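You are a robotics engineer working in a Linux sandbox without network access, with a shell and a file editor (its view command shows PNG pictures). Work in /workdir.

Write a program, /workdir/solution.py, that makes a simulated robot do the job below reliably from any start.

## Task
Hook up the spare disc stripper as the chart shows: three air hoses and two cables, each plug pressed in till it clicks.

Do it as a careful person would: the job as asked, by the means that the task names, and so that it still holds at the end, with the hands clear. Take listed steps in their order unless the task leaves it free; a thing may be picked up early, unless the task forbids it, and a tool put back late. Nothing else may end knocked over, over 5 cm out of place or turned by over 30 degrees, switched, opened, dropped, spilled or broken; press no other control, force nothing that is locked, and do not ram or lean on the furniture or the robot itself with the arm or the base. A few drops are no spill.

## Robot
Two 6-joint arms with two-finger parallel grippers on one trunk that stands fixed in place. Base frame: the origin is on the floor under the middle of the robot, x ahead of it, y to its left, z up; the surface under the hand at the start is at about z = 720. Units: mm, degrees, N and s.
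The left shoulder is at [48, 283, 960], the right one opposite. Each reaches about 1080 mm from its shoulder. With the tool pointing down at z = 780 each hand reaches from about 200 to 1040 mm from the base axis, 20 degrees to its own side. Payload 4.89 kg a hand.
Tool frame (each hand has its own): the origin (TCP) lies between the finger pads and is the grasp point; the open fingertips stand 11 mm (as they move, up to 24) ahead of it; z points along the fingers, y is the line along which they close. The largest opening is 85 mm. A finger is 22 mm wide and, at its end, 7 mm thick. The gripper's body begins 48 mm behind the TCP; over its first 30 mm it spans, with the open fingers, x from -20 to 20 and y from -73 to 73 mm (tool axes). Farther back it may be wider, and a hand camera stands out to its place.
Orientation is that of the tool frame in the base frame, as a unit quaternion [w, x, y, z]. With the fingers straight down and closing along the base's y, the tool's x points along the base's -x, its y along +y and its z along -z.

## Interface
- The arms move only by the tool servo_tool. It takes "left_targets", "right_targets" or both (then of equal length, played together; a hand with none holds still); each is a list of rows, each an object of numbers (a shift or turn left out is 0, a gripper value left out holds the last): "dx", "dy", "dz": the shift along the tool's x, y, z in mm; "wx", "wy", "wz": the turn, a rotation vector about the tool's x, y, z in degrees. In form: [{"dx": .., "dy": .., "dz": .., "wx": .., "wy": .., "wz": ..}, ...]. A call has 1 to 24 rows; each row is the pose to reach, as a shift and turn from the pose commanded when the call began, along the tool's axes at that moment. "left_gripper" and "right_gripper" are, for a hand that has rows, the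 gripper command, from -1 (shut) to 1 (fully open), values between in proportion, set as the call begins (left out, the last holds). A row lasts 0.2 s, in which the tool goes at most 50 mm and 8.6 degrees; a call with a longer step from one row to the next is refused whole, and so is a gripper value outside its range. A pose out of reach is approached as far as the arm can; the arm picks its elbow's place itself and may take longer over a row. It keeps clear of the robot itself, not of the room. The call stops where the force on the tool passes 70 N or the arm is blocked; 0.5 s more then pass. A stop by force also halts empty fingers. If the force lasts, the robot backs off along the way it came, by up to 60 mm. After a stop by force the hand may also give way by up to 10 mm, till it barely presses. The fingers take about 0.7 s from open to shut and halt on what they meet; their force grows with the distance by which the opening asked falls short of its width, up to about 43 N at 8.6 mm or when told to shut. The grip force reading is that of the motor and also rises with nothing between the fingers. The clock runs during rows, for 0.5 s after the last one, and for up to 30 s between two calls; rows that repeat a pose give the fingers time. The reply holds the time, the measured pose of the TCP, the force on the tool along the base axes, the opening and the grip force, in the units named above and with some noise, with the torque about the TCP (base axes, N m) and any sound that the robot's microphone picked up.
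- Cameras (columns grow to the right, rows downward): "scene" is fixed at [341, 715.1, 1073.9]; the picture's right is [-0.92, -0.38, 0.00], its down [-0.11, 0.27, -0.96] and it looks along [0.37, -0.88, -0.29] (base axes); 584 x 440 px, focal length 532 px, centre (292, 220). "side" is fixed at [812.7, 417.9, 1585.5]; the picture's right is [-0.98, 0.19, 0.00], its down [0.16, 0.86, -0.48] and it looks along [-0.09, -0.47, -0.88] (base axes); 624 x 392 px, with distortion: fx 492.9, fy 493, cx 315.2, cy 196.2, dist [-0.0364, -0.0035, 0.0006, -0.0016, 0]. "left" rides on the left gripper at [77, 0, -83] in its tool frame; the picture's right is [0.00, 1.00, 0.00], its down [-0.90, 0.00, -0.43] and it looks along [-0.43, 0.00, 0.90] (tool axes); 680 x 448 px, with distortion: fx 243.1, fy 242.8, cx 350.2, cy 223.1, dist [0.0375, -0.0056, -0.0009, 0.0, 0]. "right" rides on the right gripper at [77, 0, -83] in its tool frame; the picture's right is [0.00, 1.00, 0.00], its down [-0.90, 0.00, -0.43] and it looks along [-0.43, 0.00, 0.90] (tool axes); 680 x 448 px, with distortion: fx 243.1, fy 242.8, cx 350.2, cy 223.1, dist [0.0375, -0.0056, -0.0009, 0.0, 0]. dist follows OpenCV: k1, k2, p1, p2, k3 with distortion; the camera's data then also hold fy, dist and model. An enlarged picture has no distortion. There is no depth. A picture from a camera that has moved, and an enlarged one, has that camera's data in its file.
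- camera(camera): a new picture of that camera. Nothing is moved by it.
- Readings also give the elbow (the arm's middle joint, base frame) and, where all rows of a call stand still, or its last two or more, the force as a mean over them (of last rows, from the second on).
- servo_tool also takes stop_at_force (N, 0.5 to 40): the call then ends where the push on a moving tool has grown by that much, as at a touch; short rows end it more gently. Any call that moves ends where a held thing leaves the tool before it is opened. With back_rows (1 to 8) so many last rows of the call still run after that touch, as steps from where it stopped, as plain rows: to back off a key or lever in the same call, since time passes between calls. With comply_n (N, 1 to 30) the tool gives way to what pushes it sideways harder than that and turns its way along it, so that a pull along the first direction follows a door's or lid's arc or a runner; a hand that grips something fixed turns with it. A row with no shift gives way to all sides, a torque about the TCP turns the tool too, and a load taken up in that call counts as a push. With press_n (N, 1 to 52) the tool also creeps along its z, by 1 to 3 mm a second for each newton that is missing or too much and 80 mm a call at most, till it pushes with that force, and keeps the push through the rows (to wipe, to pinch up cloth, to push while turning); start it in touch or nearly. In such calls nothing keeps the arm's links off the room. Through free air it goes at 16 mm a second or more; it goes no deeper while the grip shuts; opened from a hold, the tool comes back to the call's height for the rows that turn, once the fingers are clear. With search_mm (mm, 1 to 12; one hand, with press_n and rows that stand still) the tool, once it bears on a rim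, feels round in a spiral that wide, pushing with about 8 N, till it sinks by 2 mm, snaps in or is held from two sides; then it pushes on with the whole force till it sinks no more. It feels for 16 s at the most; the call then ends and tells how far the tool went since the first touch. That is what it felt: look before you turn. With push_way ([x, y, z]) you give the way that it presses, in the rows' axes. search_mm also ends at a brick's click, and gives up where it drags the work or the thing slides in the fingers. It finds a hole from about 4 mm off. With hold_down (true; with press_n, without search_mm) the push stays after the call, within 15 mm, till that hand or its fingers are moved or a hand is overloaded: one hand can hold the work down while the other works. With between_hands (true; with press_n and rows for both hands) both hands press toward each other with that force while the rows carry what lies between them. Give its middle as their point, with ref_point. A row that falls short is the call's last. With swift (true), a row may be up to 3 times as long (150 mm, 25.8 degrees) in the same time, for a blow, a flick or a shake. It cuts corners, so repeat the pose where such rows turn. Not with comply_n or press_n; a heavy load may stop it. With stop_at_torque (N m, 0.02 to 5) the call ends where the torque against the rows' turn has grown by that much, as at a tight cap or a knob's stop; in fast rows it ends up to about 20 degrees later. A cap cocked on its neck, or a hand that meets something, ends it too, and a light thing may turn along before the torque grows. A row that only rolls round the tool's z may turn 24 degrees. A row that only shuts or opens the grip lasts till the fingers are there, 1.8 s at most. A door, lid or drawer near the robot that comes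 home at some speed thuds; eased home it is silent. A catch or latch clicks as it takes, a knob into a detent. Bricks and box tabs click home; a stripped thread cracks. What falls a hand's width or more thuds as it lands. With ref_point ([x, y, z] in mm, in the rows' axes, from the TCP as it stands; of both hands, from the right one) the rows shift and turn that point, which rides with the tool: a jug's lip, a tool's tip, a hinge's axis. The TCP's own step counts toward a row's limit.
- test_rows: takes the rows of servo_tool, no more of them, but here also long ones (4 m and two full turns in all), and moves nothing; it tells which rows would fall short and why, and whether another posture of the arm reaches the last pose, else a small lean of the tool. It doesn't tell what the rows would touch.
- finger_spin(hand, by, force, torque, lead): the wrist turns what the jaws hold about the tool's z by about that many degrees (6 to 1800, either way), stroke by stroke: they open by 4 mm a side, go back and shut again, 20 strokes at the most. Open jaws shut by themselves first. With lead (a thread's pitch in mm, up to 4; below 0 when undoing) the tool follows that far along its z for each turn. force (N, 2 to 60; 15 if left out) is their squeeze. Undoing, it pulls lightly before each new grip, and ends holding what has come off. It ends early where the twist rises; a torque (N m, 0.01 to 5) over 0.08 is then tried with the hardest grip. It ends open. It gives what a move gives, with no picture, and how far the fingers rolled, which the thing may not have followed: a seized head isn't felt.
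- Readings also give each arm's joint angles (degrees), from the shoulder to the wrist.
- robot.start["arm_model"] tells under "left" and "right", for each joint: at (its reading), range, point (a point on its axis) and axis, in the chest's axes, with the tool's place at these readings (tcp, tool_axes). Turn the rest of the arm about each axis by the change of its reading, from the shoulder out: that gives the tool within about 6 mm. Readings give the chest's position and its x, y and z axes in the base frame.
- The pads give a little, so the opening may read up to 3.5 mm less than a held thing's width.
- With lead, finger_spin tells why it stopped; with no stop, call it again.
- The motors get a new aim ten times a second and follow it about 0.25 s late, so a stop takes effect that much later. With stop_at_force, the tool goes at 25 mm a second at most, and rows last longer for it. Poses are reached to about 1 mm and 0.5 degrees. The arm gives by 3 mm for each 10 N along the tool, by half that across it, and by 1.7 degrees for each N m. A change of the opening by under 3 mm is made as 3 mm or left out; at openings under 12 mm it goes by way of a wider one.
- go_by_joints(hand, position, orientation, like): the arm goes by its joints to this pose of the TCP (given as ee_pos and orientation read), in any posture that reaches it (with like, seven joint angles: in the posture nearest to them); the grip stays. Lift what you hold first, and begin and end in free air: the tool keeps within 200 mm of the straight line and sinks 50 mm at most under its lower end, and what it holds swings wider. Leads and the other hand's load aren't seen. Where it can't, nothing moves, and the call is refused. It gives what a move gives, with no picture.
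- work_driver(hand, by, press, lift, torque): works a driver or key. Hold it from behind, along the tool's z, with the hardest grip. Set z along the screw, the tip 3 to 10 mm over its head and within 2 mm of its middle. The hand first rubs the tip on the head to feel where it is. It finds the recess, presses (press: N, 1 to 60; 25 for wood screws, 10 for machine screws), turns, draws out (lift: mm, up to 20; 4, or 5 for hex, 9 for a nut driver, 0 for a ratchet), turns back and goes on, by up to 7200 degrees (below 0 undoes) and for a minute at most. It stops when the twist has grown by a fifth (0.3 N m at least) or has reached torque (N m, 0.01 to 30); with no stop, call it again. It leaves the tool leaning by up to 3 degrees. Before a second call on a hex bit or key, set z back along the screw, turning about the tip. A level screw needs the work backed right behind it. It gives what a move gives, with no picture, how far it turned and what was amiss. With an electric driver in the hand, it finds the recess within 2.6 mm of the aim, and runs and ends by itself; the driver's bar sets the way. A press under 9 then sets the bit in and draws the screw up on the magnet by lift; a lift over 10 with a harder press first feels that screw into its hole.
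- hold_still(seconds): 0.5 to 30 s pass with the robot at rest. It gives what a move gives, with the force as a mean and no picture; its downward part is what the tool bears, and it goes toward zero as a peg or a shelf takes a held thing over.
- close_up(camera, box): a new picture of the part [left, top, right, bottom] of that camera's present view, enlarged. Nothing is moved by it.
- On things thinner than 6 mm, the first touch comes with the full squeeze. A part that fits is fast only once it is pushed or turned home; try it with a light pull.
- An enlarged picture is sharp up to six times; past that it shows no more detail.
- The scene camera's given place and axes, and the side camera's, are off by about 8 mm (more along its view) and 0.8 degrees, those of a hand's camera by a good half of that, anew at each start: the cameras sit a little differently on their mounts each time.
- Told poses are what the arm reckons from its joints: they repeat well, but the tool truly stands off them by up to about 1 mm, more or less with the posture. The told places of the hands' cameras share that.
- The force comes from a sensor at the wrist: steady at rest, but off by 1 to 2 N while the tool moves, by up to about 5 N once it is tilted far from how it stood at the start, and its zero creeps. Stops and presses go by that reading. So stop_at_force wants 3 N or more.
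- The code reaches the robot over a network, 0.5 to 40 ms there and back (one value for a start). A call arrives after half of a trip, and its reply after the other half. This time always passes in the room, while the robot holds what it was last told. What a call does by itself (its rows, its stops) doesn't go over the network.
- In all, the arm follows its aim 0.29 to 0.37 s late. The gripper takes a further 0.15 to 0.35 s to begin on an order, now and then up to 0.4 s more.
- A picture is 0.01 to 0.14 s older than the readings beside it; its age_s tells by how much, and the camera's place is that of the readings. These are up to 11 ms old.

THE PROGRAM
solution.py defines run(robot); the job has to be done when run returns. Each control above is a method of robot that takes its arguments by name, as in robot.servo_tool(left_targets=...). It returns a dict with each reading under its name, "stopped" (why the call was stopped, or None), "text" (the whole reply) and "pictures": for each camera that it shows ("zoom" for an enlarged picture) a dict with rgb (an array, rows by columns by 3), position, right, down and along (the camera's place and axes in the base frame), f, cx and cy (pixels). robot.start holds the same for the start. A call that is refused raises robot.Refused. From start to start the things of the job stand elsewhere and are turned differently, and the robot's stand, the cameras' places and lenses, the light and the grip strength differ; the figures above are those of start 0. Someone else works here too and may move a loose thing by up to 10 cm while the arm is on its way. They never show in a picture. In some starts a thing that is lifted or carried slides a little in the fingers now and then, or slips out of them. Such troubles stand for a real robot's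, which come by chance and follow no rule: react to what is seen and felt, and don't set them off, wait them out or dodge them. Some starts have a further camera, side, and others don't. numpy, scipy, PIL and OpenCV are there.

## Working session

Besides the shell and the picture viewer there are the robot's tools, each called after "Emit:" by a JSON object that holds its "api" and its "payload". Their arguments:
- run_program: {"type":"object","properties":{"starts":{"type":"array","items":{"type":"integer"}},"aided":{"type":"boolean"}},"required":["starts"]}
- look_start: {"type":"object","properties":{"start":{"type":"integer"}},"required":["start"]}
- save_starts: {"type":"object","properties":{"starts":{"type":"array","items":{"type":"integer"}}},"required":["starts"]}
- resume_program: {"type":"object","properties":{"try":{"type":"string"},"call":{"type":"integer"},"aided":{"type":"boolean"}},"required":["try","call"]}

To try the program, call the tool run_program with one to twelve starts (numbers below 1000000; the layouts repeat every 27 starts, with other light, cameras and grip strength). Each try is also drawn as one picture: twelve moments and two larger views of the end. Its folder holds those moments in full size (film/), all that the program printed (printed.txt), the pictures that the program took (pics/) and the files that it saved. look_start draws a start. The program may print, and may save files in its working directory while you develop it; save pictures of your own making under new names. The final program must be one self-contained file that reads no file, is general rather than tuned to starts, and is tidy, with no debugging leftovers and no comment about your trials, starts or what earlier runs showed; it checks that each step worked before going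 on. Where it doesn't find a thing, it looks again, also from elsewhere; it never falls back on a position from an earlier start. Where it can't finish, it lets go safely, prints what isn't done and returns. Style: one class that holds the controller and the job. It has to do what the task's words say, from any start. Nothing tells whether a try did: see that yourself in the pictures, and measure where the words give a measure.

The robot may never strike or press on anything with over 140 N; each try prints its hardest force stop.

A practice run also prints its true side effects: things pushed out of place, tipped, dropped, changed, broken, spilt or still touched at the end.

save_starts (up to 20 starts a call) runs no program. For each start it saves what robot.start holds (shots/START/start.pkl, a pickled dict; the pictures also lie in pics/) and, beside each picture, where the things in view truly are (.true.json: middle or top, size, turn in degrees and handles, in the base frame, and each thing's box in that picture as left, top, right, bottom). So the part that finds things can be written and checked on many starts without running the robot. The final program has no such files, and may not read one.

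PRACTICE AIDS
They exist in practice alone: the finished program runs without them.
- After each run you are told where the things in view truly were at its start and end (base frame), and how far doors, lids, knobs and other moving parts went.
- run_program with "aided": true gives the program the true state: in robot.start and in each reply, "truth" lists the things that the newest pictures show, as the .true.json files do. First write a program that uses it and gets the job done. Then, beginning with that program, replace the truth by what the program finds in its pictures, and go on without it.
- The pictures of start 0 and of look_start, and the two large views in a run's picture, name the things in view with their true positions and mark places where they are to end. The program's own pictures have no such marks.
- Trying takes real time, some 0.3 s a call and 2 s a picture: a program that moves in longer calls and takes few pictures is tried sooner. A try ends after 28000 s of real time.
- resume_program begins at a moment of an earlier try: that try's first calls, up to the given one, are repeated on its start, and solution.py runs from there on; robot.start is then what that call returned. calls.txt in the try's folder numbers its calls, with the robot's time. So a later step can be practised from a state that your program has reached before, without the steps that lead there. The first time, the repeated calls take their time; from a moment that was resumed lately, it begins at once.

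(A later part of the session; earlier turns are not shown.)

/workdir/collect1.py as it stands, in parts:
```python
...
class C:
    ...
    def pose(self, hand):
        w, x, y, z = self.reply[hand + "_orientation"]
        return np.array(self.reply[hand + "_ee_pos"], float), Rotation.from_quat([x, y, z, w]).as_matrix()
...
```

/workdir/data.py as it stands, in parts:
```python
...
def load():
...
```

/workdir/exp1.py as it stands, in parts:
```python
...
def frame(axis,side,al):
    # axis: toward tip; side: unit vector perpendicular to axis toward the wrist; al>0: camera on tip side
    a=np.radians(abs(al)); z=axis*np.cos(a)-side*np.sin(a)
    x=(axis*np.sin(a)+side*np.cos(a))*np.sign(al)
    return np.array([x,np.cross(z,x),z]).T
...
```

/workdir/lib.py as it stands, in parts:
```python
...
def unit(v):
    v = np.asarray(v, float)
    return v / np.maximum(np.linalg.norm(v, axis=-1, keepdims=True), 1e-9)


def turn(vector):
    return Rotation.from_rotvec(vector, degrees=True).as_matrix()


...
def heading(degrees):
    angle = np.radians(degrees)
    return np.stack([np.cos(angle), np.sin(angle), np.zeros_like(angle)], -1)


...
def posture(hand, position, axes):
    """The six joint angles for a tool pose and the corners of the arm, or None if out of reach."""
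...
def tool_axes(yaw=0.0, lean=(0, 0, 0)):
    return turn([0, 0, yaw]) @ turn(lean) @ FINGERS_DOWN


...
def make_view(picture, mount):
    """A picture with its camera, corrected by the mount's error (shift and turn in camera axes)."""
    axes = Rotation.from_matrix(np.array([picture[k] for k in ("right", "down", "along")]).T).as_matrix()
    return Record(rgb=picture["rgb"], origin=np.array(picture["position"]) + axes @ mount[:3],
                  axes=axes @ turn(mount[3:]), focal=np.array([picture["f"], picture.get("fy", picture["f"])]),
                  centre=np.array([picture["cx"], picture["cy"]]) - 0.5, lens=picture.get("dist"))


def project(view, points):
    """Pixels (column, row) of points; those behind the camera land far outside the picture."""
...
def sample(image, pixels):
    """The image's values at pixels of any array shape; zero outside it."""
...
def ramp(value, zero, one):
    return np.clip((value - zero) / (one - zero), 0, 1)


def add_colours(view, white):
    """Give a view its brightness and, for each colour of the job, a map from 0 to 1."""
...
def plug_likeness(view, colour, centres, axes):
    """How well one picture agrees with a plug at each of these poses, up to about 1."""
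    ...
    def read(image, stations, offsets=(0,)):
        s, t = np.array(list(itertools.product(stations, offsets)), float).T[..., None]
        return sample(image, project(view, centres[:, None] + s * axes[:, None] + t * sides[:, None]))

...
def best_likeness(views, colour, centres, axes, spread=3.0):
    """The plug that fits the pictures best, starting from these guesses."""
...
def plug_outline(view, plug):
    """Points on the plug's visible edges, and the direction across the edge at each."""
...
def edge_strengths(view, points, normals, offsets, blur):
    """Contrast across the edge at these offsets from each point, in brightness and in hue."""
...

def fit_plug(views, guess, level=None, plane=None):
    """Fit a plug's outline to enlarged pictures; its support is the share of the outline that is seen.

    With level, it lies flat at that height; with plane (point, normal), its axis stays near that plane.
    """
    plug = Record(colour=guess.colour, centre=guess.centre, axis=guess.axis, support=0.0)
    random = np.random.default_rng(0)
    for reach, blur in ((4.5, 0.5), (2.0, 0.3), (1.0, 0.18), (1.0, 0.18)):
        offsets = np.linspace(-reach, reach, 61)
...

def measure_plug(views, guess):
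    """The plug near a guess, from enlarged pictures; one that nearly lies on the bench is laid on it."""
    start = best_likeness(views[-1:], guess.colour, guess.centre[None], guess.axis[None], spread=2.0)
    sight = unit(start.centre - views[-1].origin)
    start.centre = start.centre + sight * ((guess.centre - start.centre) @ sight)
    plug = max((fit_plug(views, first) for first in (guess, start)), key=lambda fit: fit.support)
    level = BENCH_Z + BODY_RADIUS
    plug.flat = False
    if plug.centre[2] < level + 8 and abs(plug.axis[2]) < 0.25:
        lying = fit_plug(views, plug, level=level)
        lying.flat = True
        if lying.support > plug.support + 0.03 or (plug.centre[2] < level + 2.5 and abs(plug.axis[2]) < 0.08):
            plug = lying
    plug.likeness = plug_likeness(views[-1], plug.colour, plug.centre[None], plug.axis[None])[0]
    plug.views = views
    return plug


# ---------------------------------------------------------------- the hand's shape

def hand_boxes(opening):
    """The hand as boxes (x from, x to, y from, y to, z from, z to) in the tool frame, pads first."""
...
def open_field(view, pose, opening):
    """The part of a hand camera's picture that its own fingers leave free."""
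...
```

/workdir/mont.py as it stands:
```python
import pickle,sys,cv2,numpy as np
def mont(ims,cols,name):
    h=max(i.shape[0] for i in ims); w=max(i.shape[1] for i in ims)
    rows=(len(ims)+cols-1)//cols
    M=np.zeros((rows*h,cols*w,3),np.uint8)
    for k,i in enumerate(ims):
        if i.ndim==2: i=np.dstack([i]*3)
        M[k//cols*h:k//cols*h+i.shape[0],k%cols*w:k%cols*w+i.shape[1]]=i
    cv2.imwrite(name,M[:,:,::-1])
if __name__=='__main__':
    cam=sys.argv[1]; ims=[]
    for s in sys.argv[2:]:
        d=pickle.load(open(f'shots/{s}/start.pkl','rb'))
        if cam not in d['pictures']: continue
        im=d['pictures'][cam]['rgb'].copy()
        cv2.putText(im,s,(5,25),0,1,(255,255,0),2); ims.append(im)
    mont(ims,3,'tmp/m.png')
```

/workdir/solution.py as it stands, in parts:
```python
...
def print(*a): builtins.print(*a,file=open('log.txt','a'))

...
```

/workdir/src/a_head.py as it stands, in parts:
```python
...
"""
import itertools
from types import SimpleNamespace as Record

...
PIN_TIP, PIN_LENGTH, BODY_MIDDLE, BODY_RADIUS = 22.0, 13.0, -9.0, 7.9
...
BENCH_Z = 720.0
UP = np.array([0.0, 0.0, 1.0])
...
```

```bash
cd /workdir && cat > lay.py <<'E'
import json,glob,numpy as np
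def layout(s):
    T={}
    for f in glob.glob(f'shots/{s}/pics/*.true.json'):
        for t in json.load(open(f))['things']: T[t['name'],tuple(t.get('centre',t.get('top',[0])))]=t
    T=list(T.values())
    for t in T:
        if t['name'].endswith(' plug'):
            c=np.array(t['centre']); y=np.radians(t['yaw']); ax=np.array([-np.sin(y),np.cos(y),0])
            L=[u for u in T if u['name']==t['name'][:-5]]
            k=np.array(L[0]['corners']); e=k[np.argmin(np.linalg.norm(k-c,axis=1))]
            if np.linalg.norm(c-e)<28:
                a2=(c-e)/np.linalg.norm(c-e)
                ax=a2 if abs(a2@ax)<.995 else ax
            if ax@(c-e)<0: ax=-ax
            t['axis']=ax; t['c']=c; t['col']=t['name'].split()[0]
    return T
if __name__=='__main__':
    for s in range(27):
        T=layout(s)
        if s==0: print([ (t['name'],t.get('centre')) for t in T if 'col' not in t])
        print(s,'|',' '.join(f"{t['col'][:3] if t['col']!='grey' else 'gry'}({t['c'][0]:.0f},{t['c'][1]:.0f}{','+str(int(t['c'][2])) if t['c'][2]>728 else ''};{np.degrees(np.arctan2(t['axis'][1],t['axis'][0])):.0f}{'^%d'%np.degrees(np.arcsin(t['axis'][2])) if abs(t['axis'][2])>.1 else ''})" for t in sorted([t for t in T if 'col' in t],key=lambda t:['blue','red','green','grey','yellow'].index(t['col']))))
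E
python3 lay.py
```

```text
[('blue hose', [590.0, 83.0, 723.0]), ('red hose', [821.0, -77.0, 723.0]), ('green hose', [881.0, 7.0, 727.0]), ('grey cable', [827.0, -146.0, 728.0]), ('yellow cable', [927.0, -6.0, 723.0])]
0 | blu(598,253;87) blu(580,-87;-93) red(800,107;95) red(839,-260;-85) gre(896,172;74) gre(968,-23;47) gry(880,42;73) gry(800,-339;-96) yel(944,148;86) yel(909,-160;-97)
1 | blu(581,122;88) blu(569,-218;-92) red(678,-31,762;144) red(797,-348;-92) gre(788,207;91) gre(818,-159;-66) gry(865,-9;88) gry(838,-398;-89) yel(930,30;89) yel(913,-279;-92)
2 | blu(584,183;89) blu(582,-157;-90) red(773,113;91) red(806,-252;-89) gre(821,246;69) gre(851,-103;-87) gry(874,249;60) gry(773,-121;-92) yel(957,239;93) yel(961,-71;-90)
3 | blu(549,288;98) blu(601,-48;-81) red(785,175;92) red(796,-195;-90) gre(863,237;83) gre(852,-127;-90) gry(904,120;95) gry(867,-267;-109) yel(963,165;84) yel(916,-141;-99)
4 | blu(581,198;92) blu(593,-141;-88) red(776,95;98) red(838,-270;-81) gre(825,217;83) gre(778,-147;-103) gry(872,106;95) gry(896,-283;-81) yel(909,137;94) yel(917,-173;-90)
5 | blu(550,211;95) blu(581,-128;-85) red(809,176;82) red(809,-185;-94) gre(801,248;77) gre(782,-91;-118) gry(868,118;106) gry(965,-260;-71) yel(891,271;97) yel(916,-38;-86)
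6 | blu(579,10;90) blu(582,-330;-89) red(812,133;86) red(789,-235;-100) gre(812,206;66) gre(775,-149;-100) gry(884,53;77) gry(799,-327;-102) yel(858,126;106) yel(914,-179;-79)
7 | blu(592,173;92) blu(604,-167;-88) red(796,87;96) red(834,-280;-83) gre(869,270;78) gre(782,-80;-110) gry(807,199;100) gry(862,-181;-98) yel(941,97;88) yel(918,-213;-94)
8 | blu(600,317;88) blu(589,-22;-92) red(805,165;93) red(820,-205;-89) gre(877,231;85) gre(843,-137;-94) gry(900,116;89) gry(878,-273;-94) yel(918,209;92) yel(916,-101;-90)
9 | blu(602,238;86) blu(581,-102;-93) red(783,284;93) red(799,-86;-88) gre(869,374;77) gre(785,14;-106) gry(991,209;65) gry(881,-161;-98) yel(902,288;97) yel(961,-15;-75)
10 | blu(593,311;91) blu(600,-28;-89) red(782,273;90) red(782,-97;-91) gre(893,370;85) gre(857,2;-86) gry(906,209;90) gry(859,-178;-97) yel(946,324;93) yel(952,14;-88)
11 | blu(585,139;82) blu(541,-198;-97) red(787,58;88) red(773,-312;-93) gre(827,209;95) gre(855,-160;-85) gry(883,5;96) gry(913,-384;-80) yel(887,95;101) yel(937,-211;-81)
12 | blu(586,286;92) blu(596,-54;-90) red(609,12,733;-141) red(782,-156;-88) gre(800,319;91) gre(781,-50;-103) gry(863,201;105) gry(956,-178;-71) yel(949,316;93) yel(953,6;-90)
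13 | blu(564,210;91) blu(572,-129;-88) red(777,205;99) red(806,-166;-90) gre(842,100;108) gre(920,-263;-81) gry(903,-217;-91) gry(774,-206;-87) yel(863,197;97) yel(913,-110;-74)
14 | blu(578,208;92) blu(591,-132;-88) red(780,194;92) red(779,-177;-90) gre(847,202;94) gre(961,-140;-53) gry(884,150;85) gry(839,-238;-94) yel(902,259;98) yel(931,-50;-83)
15 | blu(563,207;91) blu(574,-133;-88) red(851,101;74) red(798,-264;-98) gre(850,224;90) gre(844,-146;-89) gry(891,113;84) gry(837,-273;-94) yel(929,89;93) yel(933,-221;-90)
16 | blu(602,57;89) blu(599,-284;-87) red(803,42;93) red(813,-328;-89) gre(817,249;98) gre(736,8,750;161^22) gry(883,171;107) gry(863,-209;-113) yel(908,58;83) yel(904,-252;-90)
17 | blu(573,229;93) blu(595,-110;-86) red(780,84;107) red(827,-283;-86) gre(788,241;101) gre(854,-123;-81) gry(883,110;92) gry(881,-280;-92) yel(946,246;85) yel(909,-62;-97)
18 | blu(577,117;87) blu(562,-223;-92) red(850,45;83) red(805,-322;-98) gre(866,217;76) gre(775,-141;-103) gry(875,151;89) gry(855,-238;-88) yel(919,100;94) yel(930,-210;-88)
19 | blu(553,152;96) blu(588,-186;-84) red(798,145;89) red(794,-225;-93) gre(894,247;87) gre(860,-119;-99) gry(858,80;88) gry(843,-309;-92) yel(930,85;86) yel(809,-188,733;-143)
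20 | blu(589,64;85) blu(561,-275;-95) red(813,17;90) red(813,-353;-91) gre(787,219;89) gre(777,-150;-91) gry(966,26;69) gry(960,-355;-76) yel(880,116;90) yel(865,-194;-88)
21 | blu(576,126;87) blu(557,-213;-93) red(806,165;85) red(796,-203;-92) gre(843,232;86) gre(777,-119;-108) gry(885,219;89) gry(865,-171;-94) yel(931,163;92) yel(930,-147;-92)
22 | blu(579,103;90) blu(581,-237;-89) red(791,179;90) red(787,-191;-92) gre(822,308;93) gre(835,-61;-87) gry(863,174;88) gry(839,-215;-89) yel(908,184;96) yel(928,-125;-86)
23 | blu(564,149;95) blu(596,-190;-84) red(789,121;89) red(783,-249;-92) gre(819,52;94) gre(840,-318;-86) gry(862,151;95) gry(887,-238;-88) yel(924,249;92) yel(923,-61;-90)
24 | blu(586,135;85) blu(556,-203;-95) red(782,0;93) red(802,-370;-88) gre(838,68;90) gre(833,-302;-90) gry(877,138;90) gry(866,-252;-92) yel(948,55;89) yel(931,-255;-94)
25 | blu(588,197;87) blu(573,-142;-92) red(784,206;92) red(794,-164;-90) gre(827,241;96) gre(865,-126;-81) gry(893,60;81) gry(820,-323;-96) yel(936,247;92) yel(938,-63;-90)
26 | blu(583,102;86) blu(564,-237;-93) red(800,151;86) red(780,-219;-93) gre(815,225;93) gre(828,-145;-87) gry(813,-31;95) gry(832,-421;-83) yel(935,64;87) yel(909,-245;-97)
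```

```bash
cd /workdir && df -h . | tail -1 && ls runs/009_start0 runs/009_start0/pics | head -40 && cat runs/009_start0/printed.txt | cut -c1-260 | tail -32; cat > tmp/r.py <<'E'
from lib import *
np.set_printoptions(suppress=True,precision=0,linewidth=200)
for p in ([500,480,1000],[420,560,1000],[380,620,1000]):
    r=posture('left',np.array(p,float),tool_axes()); print(p,r.joints,r.corners.round().tolist())
E
cp tmp/r.py r_.py && python3 r_.py; rm r_.py
```

```text
/dev/vda        252G  2.0G   80G   3% /
runs/009_start0:
calls.txt
film
film.png
log.txt
pics
pics.pkl
printed.txt
solution.py

runs/009_start0/pics:
000_left.json
000_left.png
000_right.json
000_right.png
000_scene.json
000_scene.png
000_side.json
000_side.png
002_zoom.json
002_zoom.png
004_zoom.json
004_zoom.png
009_right.json
009_right.png
014_right.json
014_right.png
015_zoom.json
015_zoom.png
019_scene.json
019_scene.png
021_scene.json
021_scene.png
023_scene.json
023_scene.png
025_scene.json
025_scene.png
028_scene.json
028_scene.png
030_scene.json
[500, 480, 1000] [-25.  -6. 117. 111.  90. -25.] [[22.0, 402.0, 1383.0], [355.0, 552.0, 1242.0], [339.0, 586.0, 1242.0], [410.0, 437.0, 1242.0], [387.0, 427.0, 1242.0], [500.0, 480.0, 1242.0], [500.0, 480.0, 1267.0], [500.0, 480.0, 1132.0]]
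[420, 560, 1000] [-42. -15. 124. 109.  90. -42.] [[-21.0, 348.0, 1371.0], [261.0, 589.0, 1242.0], [236.0, 617.0, 1242.0], [345.0, 494.0, 1242.0], [326.0, 477.0, 1242.0], [420.0, 560.0, 1242.0], [420.0, 560.0, 1267.0], [420.0, 560.0, 1132.0]]
[380, 620, 1000] [-53. -16. 125. 109.  90. -53.] [[-12.0, 326.0, 1368.0], [218.0, 617.0, 1242.0], [188.0, 640.0, 1242.0], [320.0, 540.0, 1242.0], [304.0, 520.0, 1242.0], [380.0, 620.0, 1242.0], [380.0, 620.0, 1267.0], [380.0, 620.0, 1132.0]]
```

```bash
cd /workdir && python3 - <<'E'
s=open('src/c_plug.py').read()
a=s.index('def measure_plug'); b=s.index("# ---------------------------------------------------------------- the hand's shape")
new='''def measure_plug(view, guess):
    """The plug that an enlarged picture shows near a guess, or None."""
    sight = unit(guess.centre - view.origin)
    starts = [guess]
    for sign in (1, -1):
        centres = guess.centre + np.linspace(-18, 9, 10)[:, None] * guess.axis
        start = best_likeness([view], guess.colour, centres, np.tile(sign * guess.axis, (10, 1)), spread=2.0)
        start.centre = start.centre + sight * ((guess.centre - start.centre) @ sight)
        starts.append(start)
    plug = max((fit_plug(view, start) for start in starts), key=lambda fit: fit.support)
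    plug = fit_plug(view, plug)
    plug.likeness = plug_likeness(view, plug.colour, plug.centre[None], plug.axis[None])[0]
    return plug if plug.support > 0.45 and plug.likeness > 0.5 and plug.support + plug.likeness > 1.2 else None


def fuse(fits):
    """One plug from its fits in several pictures, each of which is sure only across its line of sight."""
    centres, axes = [], []
    for fit in fits:
        distance = np.linalg.norm(fit.centre - fit.eye)
        sight = (fit.centre - fit.eye) / distance
        along, across = (np.outer(v, v) for v in (sight, unit(np.cross(sight, fit.axis))))
        centres.append(((np.eye(3) - along) / (distance / 300) ** 2 + along / (distance / 160) ** 4, fit.centre))
        axes.append((across / 0.025 ** 2 + (np.eye(3) - across) / (distance / 4500) ** 2, fit.axis))

    def mean(terms):
        spread = np.linalg.inv(sum(weight for weight, _ in terms))
        return spread @ sum(weight @ value for weight, value in terms), spread[2]

    (centre, centre_spread), (axis, axis_spread) = mean(centres), mean(axes)
    height = centre[2] - BENCH_Z - BODY_RADIUS
    if max(height, 0) ** 2 / centre_spread[2] + axis[2] ** 2 / axis_spread[2] < 6:
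        centre = centre - height * centre_spread / centre_spread[2]
        axis = axis - axis[2] * axis_spread / axis_spread[2]
    return Record(colour=fits[0].colour, centre=centre, axis=unit(axis), fits=fits)


'''
s=s[:a]+new+s[b:]
a=s.index('def fit_plug'); b=s.index('def measure_plug')
new='''def fit_plug(view, guess):
    """Fit a plug's outline to an enlarged picture; its support is the share of the outline that is seen."""
    plug = Record(colour=guess.colour, centre=guess.centre, axis=guess.axis, eye=view.origin, support=0.0)
    random = np.random.default_rng(0)
    for reach, blur in ((4.5, 0.5), (2.0, 0.3), (1.0, 0.18), (1.0, 0.18)):
        points, normals = plug_outline(view, plug)
        if len(points) < 20:
            return plug
        offsets = np.linspace(-reach, reach, 61)
        swings = np.linalg.svd(plug.axis[None])[2][1:]
        rows = np.c_[normals, np.cross(points - plug.centre, normals) @ swings.T]
        strengths = edge_strengths(view, points, normals, offsets, blur)
        if reach > 1:
            shares = strengths / (strengths + 0.4 * strengths.max(1, keepdims=True) + 0.1)
            scale = reach * np.array([0.4, 0.4, 0.4, 0.025, 0.025])
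            elite = np.zeros((1, 5))
            for stage in range(10):
                tries = np.r_[elite, np.resize(elite, (400, 5)) + random.normal(size=(400, 5)) * scale * 0.75 ** stage]
                index = np.clip(np.rint((tries @ rows.T / reach + 1) * 30), 0, 60).astype(int)
                scores = shares[np.arange(len(rows)), index].mean(1) - 0.001 * ((tries / scale) ** 2).sum(1)
                elite = tries[np.argsort(-scores)[:20]]
            change = elite[0]
        else:
            peak = (strengths * np.exp(-(offsets / 1.2) ** 2)).argmax(1)
            misses, contrast = offsets[peak], strengths[np.arange(len(rows)), peak]
            change = np.zeros(5)
            for tolerance in (0.5, 0.3, 0.2, 0.15, 0.15):
                weights = ramp(contrast, 0.03, 0.4) / (1 + ((misses - rows @ change) / tolerance) ** 2) / 0.1
                change = np.linalg.lstsq(np.r_[rows * weights[:, None], np.diag([0.25, 0.25, 0.25, 6, 6])],
                                         np.r_[misses * weights, np.zeros(5)], rcond=None)[0]
            plug.support = np.mean((abs(misses - rows @ change) < 0.3) & (contrast > 0.12))
        plug.centre = plug.centre + change[:3]
        plug.axis = turn(np.degrees(change[3:] @ swings)) @ plug.axis
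    return plug


'''
s=s[:a]+new+s[b:]
s=s.rstrip()+'''


@functools.lru_cache(None)
def hand_points(opening):
    """Points spread over the hand's surface, in the tool frame."""
    points = []
    for box in hand_boxes(opening):
        ends = np.reshape(box, (3, 2))
        pitch = 6 if ends[2, 1] > 0 else 12
        grid = np.array(list(itertools.product(*(np.linspace(a, b, int(abs(b - a) / pitch) + 2) for a, b in ends))))
        points.append(grid[(grid[..., None] == ends).any((1, 2))])
    return np.concatenate(points)


def pad_contact(held):
    """The stations of a held plug's axis that lie between the pads."""
    stations = np.arange(-70, 70, 0.25)
    x, _, z = (held.centre + stations[:, None] * held.axis).T
    return stations[(abs(x) < PAD_HALF_WIDTH) & (z < PAD_TIP) & (z > PAD_TIP - 38)]


def hold(lean, depth, camera_side=1):
    """A plug's pose in the tool frame: lean is its angle to the fingers, depth how far they reach past its axis."""
    cos, sin, _ = heading(lean)
    axis, to_wrist = np.array([camera_side * sin, 0, cos]), np.array([camera_side * cos, 0, -sin])
    held = Record(centre=(depth - PAD_HALF_WIDTH * abs(cos) - PAD_TIP * sin) * to_wrist, axis=axis)
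    held.centre = held.centre + (pad_contact(held).mean() - GRIP_STATION) * axis
    return held


def plug_frame(axis, toward):
    toward = unit(toward - (toward @ axis) * axis)
    return np.array([axis, toward, np.cross(axis, toward)]).T


def tool_pose(held, centre, axis, to_wrist):
    """The tool pose that puts a held plug at this centre and axis, with the wrist on the given side of it."""
    axes = plug_frame(axis, to_wrist) @ plug_frame(held.axis, -UP).T
    return centre - axes @ held.centre, axes


def shifted(pose, shift):
    return pose[0] + shift, pose[1]


'''
open('src/c_plug.py','w').write(s)
h=open('src/a_head.py').read()
h=h.replace('import itertools\n','import functools\nimport itertools\n').replace('''
HANDS =''','''GRIP_STATION, PAD_TIP, PAD_HALF_WIDTH = -11.5, 24.0, 11.0

HANDS =''')
open('src/a_head.py','w').write(h)
E
cat src/a_head.py src/b_geom.py src/c_plug.py > lib.py
cat > t5.py <<'E'
from lib import *
import pickle,glob,time
from mont import mont
np.set_printoptions(suppress=True,precision=2,linewidth=200)
M={'left':np.array([2.85,2.78,-1.5,-0.46,0.17,0.02]),'right':np.array([4.45,-2.06,-11.38,-0.11,-0.41,-0.22])}
for r in ('005','006','009'):
    P=pickle.load(open(f'runs/{r}_start0/pics.pkl','rb'))
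    for i,p in enumerate(P):
        print(r,i,type(p),[k for k in p.keys()] if isinstance(p,dict) and i==0 else '', {k:v for k,v in p.items() if k in('name','cam','hand','tag','f')} if isinstance(p,dict) else [type(x) for x in p])
E
python3 t5.py | grep -v "'f': 24\|'f': 5\|'f': 49" | head -40; python3 t5.py | head -1
```

```text
005 2 <class 'dict'>  {'f': 1184.3, 'hand': 'left'}
005 6 <class 'dict'>  {'f': 1184.3, 'hand': 'left'}
005 7 <class 'dict'>  {'f': 1184.3, 'hand': 'left'}
006 2 <class 'dict'>  {'f': 1091.9, 'hand': 'left'}
006 6 <class 'dict'>  {'f': 1091.9, 'hand': 'left'}
006 7 <class 'dict'>  {'f': 1091.9, 'hand': 'left'}
006 12 <class 'dict'>  {'f': 1091.9, 'hand': 'left'}
006 16 <class 'dict'>  {'f': 1091.9, 'hand': 'left'}
006 17 <class 'dict'>  {'f': 1091.9, 'hand': 'left'}
006 22 <class 'dict'>  {'f': 1091.9, 'hand': 'left'}
006 26 <class 'dict'>  {'f': 1091.9, 'hand': 'left'}
006 27 <class 'dict'>  {'f': 1091.9, 'hand': 'left'}
006 32 <class 'dict'>  {'f': 1091.9, 'hand': 'right'}
006 36 <class 'dict'>  {'f': 1091.9, 'hand': 'right'}
006 37 <class 'dict'>  {'f': 1091.9, 'hand': 'right'}
009 0 <class 'dict'> ['position', 'right', 'down', 'along', 'f', 'cx', 'cy', 'age_s', 'rgb', 'hand', 'tool'] {'f': 1035.8, 'hand': 'scene'}
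009 1 <class 'dict'>  {'f': 1035.8, 'hand': 'scene'}
009 4 <class 'dict'>  {'f': 1091.9, 'hand': 'right'}
009 12 <class 'dict'>  {'f': 1091.9, 'hand': 'right'}
009 13 <class 'dict'>  {'f': 1091.9, 'hand': 'right'}
005 0 <class 'dict'> ['position', 'right', 'down', 'along', 'f', 'cx', 'cy', 'fy', 'dist', 'model', 'age_s', 'rgb', 'hand', 'tool', 'opening'] {'f': 243.1, 'hand': 'left'}
```

```bash
cd /workdir && cat > t5.py <<'E'
from lib import *
import pickle,glob,time
from mont import mont
np.set_printoptions(suppress=True,precision=2,linewidth=200)
M={'left':np.array([2.85,2.78,-1.5,-0.46,0.17,0.02]),'right':np.array([4.45,-2.06,-11.38,-0.11,-0.41,-0.22])}
ims=[]
for r,i,col in [('006',2,'blue'),('006',6,'blue'),('006',12,'blue'),('006',16,'blue'),('006',22,'red'),('006',26,'red'),('006',27,'red'),('006',36,'red'),('009',4,'grey'),('009',12,'grey'),('009',13,'grey')]:
    p=pickle.load(open(f'runs/{r}_start0/pics.pkl','rb'))[i]
    v=add_colours(make_view(p,M[p['hand']]),np.ones(3)); v.open=open_field(v,p['tool'],15.5); P,R=p['tool']
    e=hold(45,6.5); g=e.centre+GRIP_STATION*e.axis; F=[]; t=time.time()
    for piv in (0,-15,15,-30,30):
        for sl in (0,-6,6):
            a=turn([0,piv,0])@e.axis
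            F.append(fit_plug(v,Record(colour=col,centre=P+R@(g+(sl-GRIP_STATION)*a),axis=R@a)))
    F.sort(key=lambda f:-f.support); f=fit_plug(v,F[0])
    def d(f): c=R.T@(f.centre-P); a=R.T@f.axis; return f"{f.support:.2f} {c} {np.degrees(np.arctan2(a[0],a[2])):.1f} {np.degrees(a[1]):.1f}"
    print(r,i,d(f),'|',d(F[0]),'|',d(F[2]),'tip',f.centre+22*f.axis,round(time.time()-t,2))
    im=v.rgb.copy()
    for q in project(v,plug_outline(v,f)[0]): cv2.circle(im,tuple(np.rint(q).astype(int)),2,(255,0,255),-1)
    ims.append(cv2.resize(im[:,170:510],None,fx=.9,fy=.9))
mont(ims,6,'tmp/m.png')
E
python3 t5.py
```

```text
006 2 0.73 [-2.7  -0.4  29.01] 43.5 -0.3 | 0.73 [-2.73 -0.4  29.1 ] 43.7 -0.3 | 0.73 [-2.7  -0.4  29.04] 43.6 -0.3 tip [598.73 276.01 782.79] 0.16
006 6 0.69 [-3.36  0.84 28.35] 47.9 1.2 | 0.72 [-3.74  0.69 28.51] 45.4 0.9 | 0.71 [-3.33  0.85 28.32] 48.0 1.1 tip [674.81 201.37 752.72] 0.16
006 12 0.75 [ 0.63  0.62 25.73] 45.4 0.7 | 0.79 [ 0.62  0.63 25.74] 45.4 0.7 | 0.77 [ 0.62  0.63 25.76] 45.5 0.7 tip [556.84 -79.44 787.97] 0.16
006 16 0.81 [-0.02  0.66 25.99] 46.0 -0.7 | 0.85 [-0.07  0.72 26.08] 46.1 -0.9 | 0.83 [-0.05  0.7  26.05] 46.1 -0.9 tip [696.63 124.49 757.75] 0.16
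006 22 0.77 [ 0.7  -0.16 27.54] 44.8 -1.6 | 0.81 [ 0.67 -0.15 27.57] 44.7 -1.5 | 0.77 [ 0.67 -0.18 27.57] 44.8 -1.6 tip [797.5  131.04 786.79] 0.16
006 26 0.82 [-0.47  0.47 27.03] 46.3 -0.9 | 0.82 [-0.45  0.46 27.02] 46.5 -0.9 | 0.82 [-0.44  0.47 27.  ] 46.4 -0.9 tip [697.47  81.42 758.64] 0.18
006 27 0.70 [ 0.93  1.43 26.02] 49.7 1.9 | 0.72 [ 0.97  1.43 25.97] 49.7 1.9 | 0.63 [ 1.89  1.59 25.25] 52.6 2.3 tip [695.1   82.97 741.18] 0.18
006 36 0.77 [ 2.82  0.53 23.63] 53.3 -1.8 | 0.81 [ 1.33  0.44 24.83] 48.5 -1.7 | 0.76 [ 2.89  0.16 23.48] 52.7 -0.4 tip [691.45 -82.71 759.77] 0.19
009 4 0.88 [-0.65 -0.04 25.15] 44.7 0.6 | 0.85 [-0.64 -0.04 25.13] 44.6 0.6 | 0.85 [-0.56  0.01 25.01] 44.5 0.4 tip [ 797.45 -360.45  788.01] 0.19
009 12 0.85 [ 0.67  0.09 25.04] 51.2 -0.6 | 0.93 [ 0.7   0.24 25.  ] 51.2 -1.1 | 0.90 [ 0.59 -0.11 25.17] 51.3 0.0 tip [ 697.71 -202.04  756.13] 0.17
009 13 0.66 [ 1.63  0.08 21.58] 53.8 -0.0 | 0.80 [ 1.23  0.4  22.18] 53.6 -1.4 | 0.64 [-3.91 -0.63 18.73] 67.0 1.5 tip [ 695.54 -202.06  741.97] 0.16
```

View /workdir/tmp/m.png

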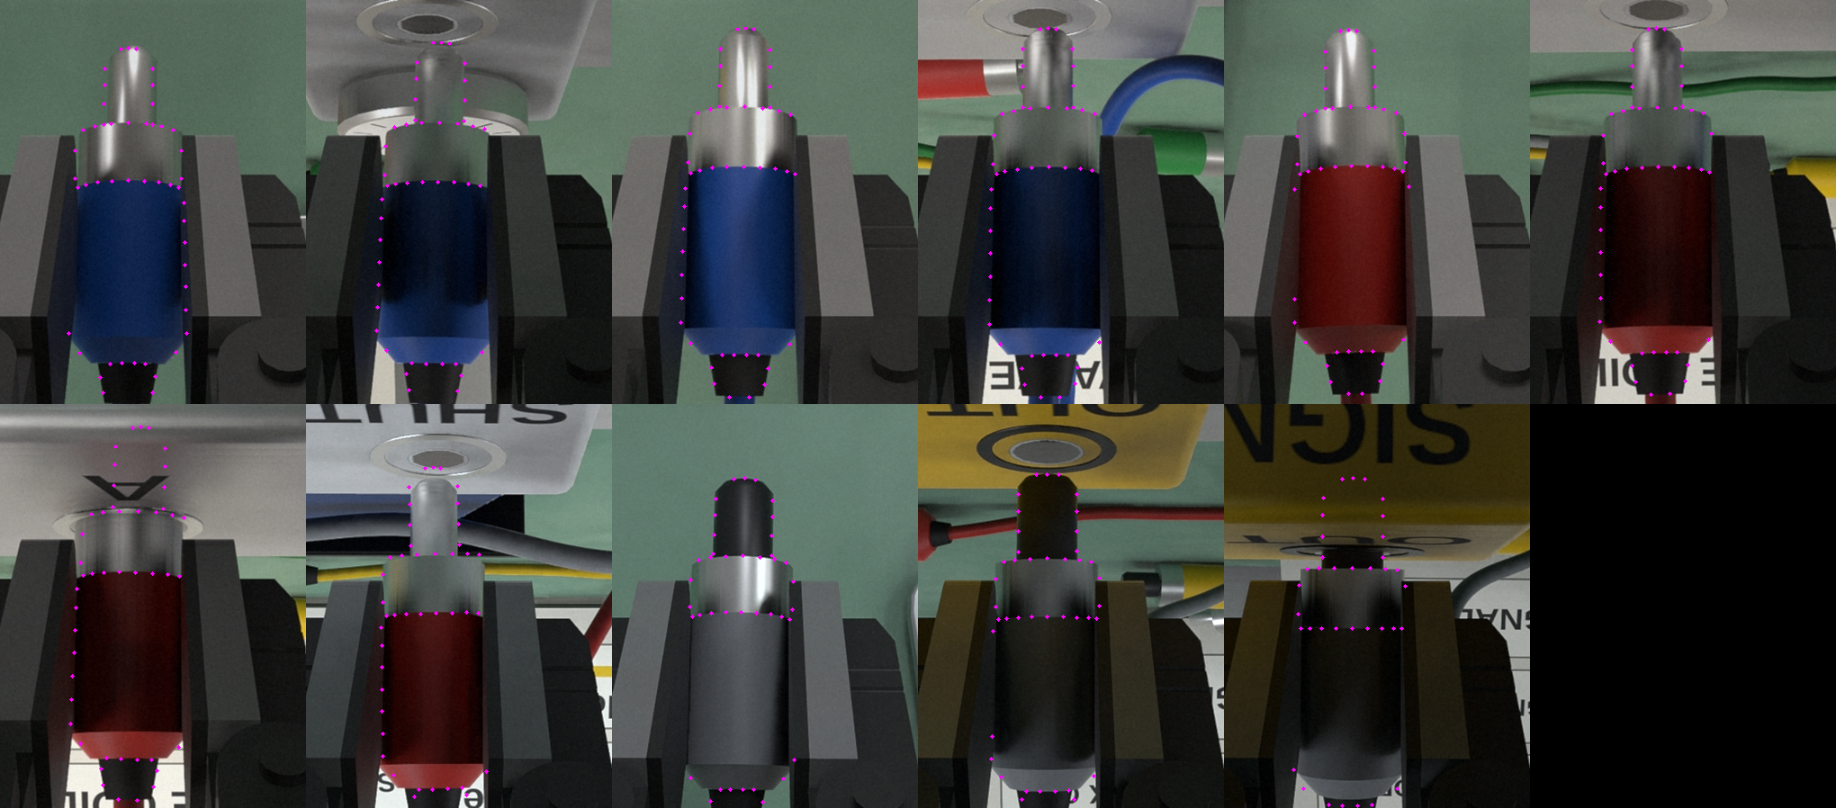

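```bash
cd /workdir && cat > t6.py <<'E'
from lib import *
import pickle
from mont import mont
np.set_printoptions(suppress=True,precision=2,linewidth=200)
M={'left':np.array([2.85,2.78,-1.5,-0.46,0.17,0.02]),'right':np.array([4.45,-2.06,-11.38,-0.11,-0.41,-0.22])}
ims=[]
for r,i,col in [('006',2,'blue'),('006',12,'blue'),('006',22,'red'),('006',26,'red'),('006',32,'red'),('009',4,'grey')]:
    p=pickle.load(open(f'runs/{r}_start0/pics.pkl','rb'))[i]
    v=add_colours(make_view(p,M[p['hand']]),np.ones(3)); v.open=np.ones(v.rgb.shape[:2],np.float32); P,R=p['tool']
    e=hold(45,6.5)
    f=max((fit_plug(v,Record(colour=col,centre=P+R@(e.centre+s*e.axis),axis=R@e.axis)) for s in (0,-3,-5)),key=lambda f:f.support); f=fit_plug(v,f)
    side=unit(np.cross(f.axis,f.centre-v.origin)); front=np.cross(f.axis,side); D=(v.origin-f.centre)@front
    out=[]
    for s,r0 in [(-26,3),(-23,3.7),(-21,6),(-20,7),(-15,7.8),(-3,7.8),(5,7.5),(8,7.5),(11,3.6),(14,3.6),(17,3.6),(19,3.6),(20,3.5),(21,3)]:
        o=np.linspace(-1,1,81); w=[]
        for sg in (-1,1):
            st=edge_strengths(v,(f.centre+s*f.axis+sg*r0*side)[None],sg*side[None],o,.12)[0]; w.append(r0+o[st.argmax()])
        out.append(f"{s}:{np.mean(w):.2f}")
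    print(r,i,round(D,1),*out)
    out=[]
    for s,r0 in [(-27,2.9),(-22,5),(-19,7.8),(1,7.7),(9,7.5),(22,2)]:
        o=np.linspace(-1.5,1.5,121)
        st=edge_strengths(v,np.array([f.centre+s*f.axis+r0*(c*front+n*side) for c,n,_ in heading(np.linspace(-25,25,9))]),np.tile(f.axis,(9,1)),o,.12).mean(0)
        out.append(f"{s}:{s+o[st.argmax()]:.2f}({st.max():.1f})")
    print('     rims',*out)
    S,T=np.meshgrid(np.arange(26,-32,-1/14),np.arange(-10,10,1/14),indexing='ij')
    im=sample(v.rgb,project(v,f.centre+S[...,None]*f.axis+T[...,None]*side)); ims.append((255*(im/255.)**.7).astype(np.uint8))
mont(ims,6,'tmp/m.png')
E
python3 t6.py
```

```text
006 2 136.0 -26:3.09 -23:3.70 -21:5.62 -20:7.58 -15:7.78 -3:7.10 5:7.47 8:7.65 11:3.61 14:3.04 17:2.91 19:2.98 20:2.80 21:2.81
     rims -27:-26.93(2.8) -22:-22.10(1.1) -19:-18.98(0.5) 1:1.00(1.2) 9:9.05(0.3) 22:21.90(0.3)
006 12 132.0 -26:3.11 -23:3.71 -21:5.70 -20:7.29 -15:7.09 -3:7.11 5:7.45 8:7.22 11:3.16 14:3.34 17:3.35 19:3.34 20:3.48 21:2.81
     rims -27:-27.80(3.9) -22:-22.07(1.1) -19:-18.88(0.4) 1:1.00(1.0) 9:9.03(0.2) 22:22.00(0.2)
006 22 133.0 -26:3.04 -23:3.66 -21:6.33 -20:7.33 -15:7.12 -3:7.11 5:7.38 8:7.53 11:3.51 14:3.49 17:3.23 19:3.21 20:3.17 21:2.89
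     rims -27:-28.18(3.6) -22:-22.23(1.2) -19:-19.00(0.9) 1:1.00(1.3) 9:9.07(0.2) 22:21.88(0.2)
006 26 133.6 -26:3.11 -23:3.96 -21:5.86 -20:7.35 -15:7.11 -3:7.49 5:7.38 8:7.11 11:3.50 14:3.61 17:3.53 19:3.48 20:3.48 21:2.76
     rims -27:-28.18(3.7) -22:-22.18(1.1) -19:-18.88(1.2) 1:1.05(1.4) 9:9.05(0.1) 22:22.10(0.5)
006 32 142.6 -26:2.00 -23:3.70 -21:5.70 -20:7.05 -15:7.06 -3:7.08 5:7.26 8:7.10 11:3.33 14:3.34 17:3.35 19:3.33 20:3.31 21:3.10
     rims -27:-28.50(0.0) -22:-22.05(1.1) -19:-18.85(0.7) 1:1.03(1.1) 9:9.05(0.2) 22:22.00(0.1)
009 4 141.9 -26:2.00 -23:3.66 -21:6.29 -20:7.05 -15:8.31 -3:8.06 5:8.16 8:7.44 11:4.31 14:4.34 17:4.35 19:4.34 20:4.29 21:3.89
     rims -27:-28.50(0.0) -22:-21.98(1.1) -19:-18.85(0.2) 1:0.98(0.3) 9:9.05(0.8) 22:22.25(0.8)
```

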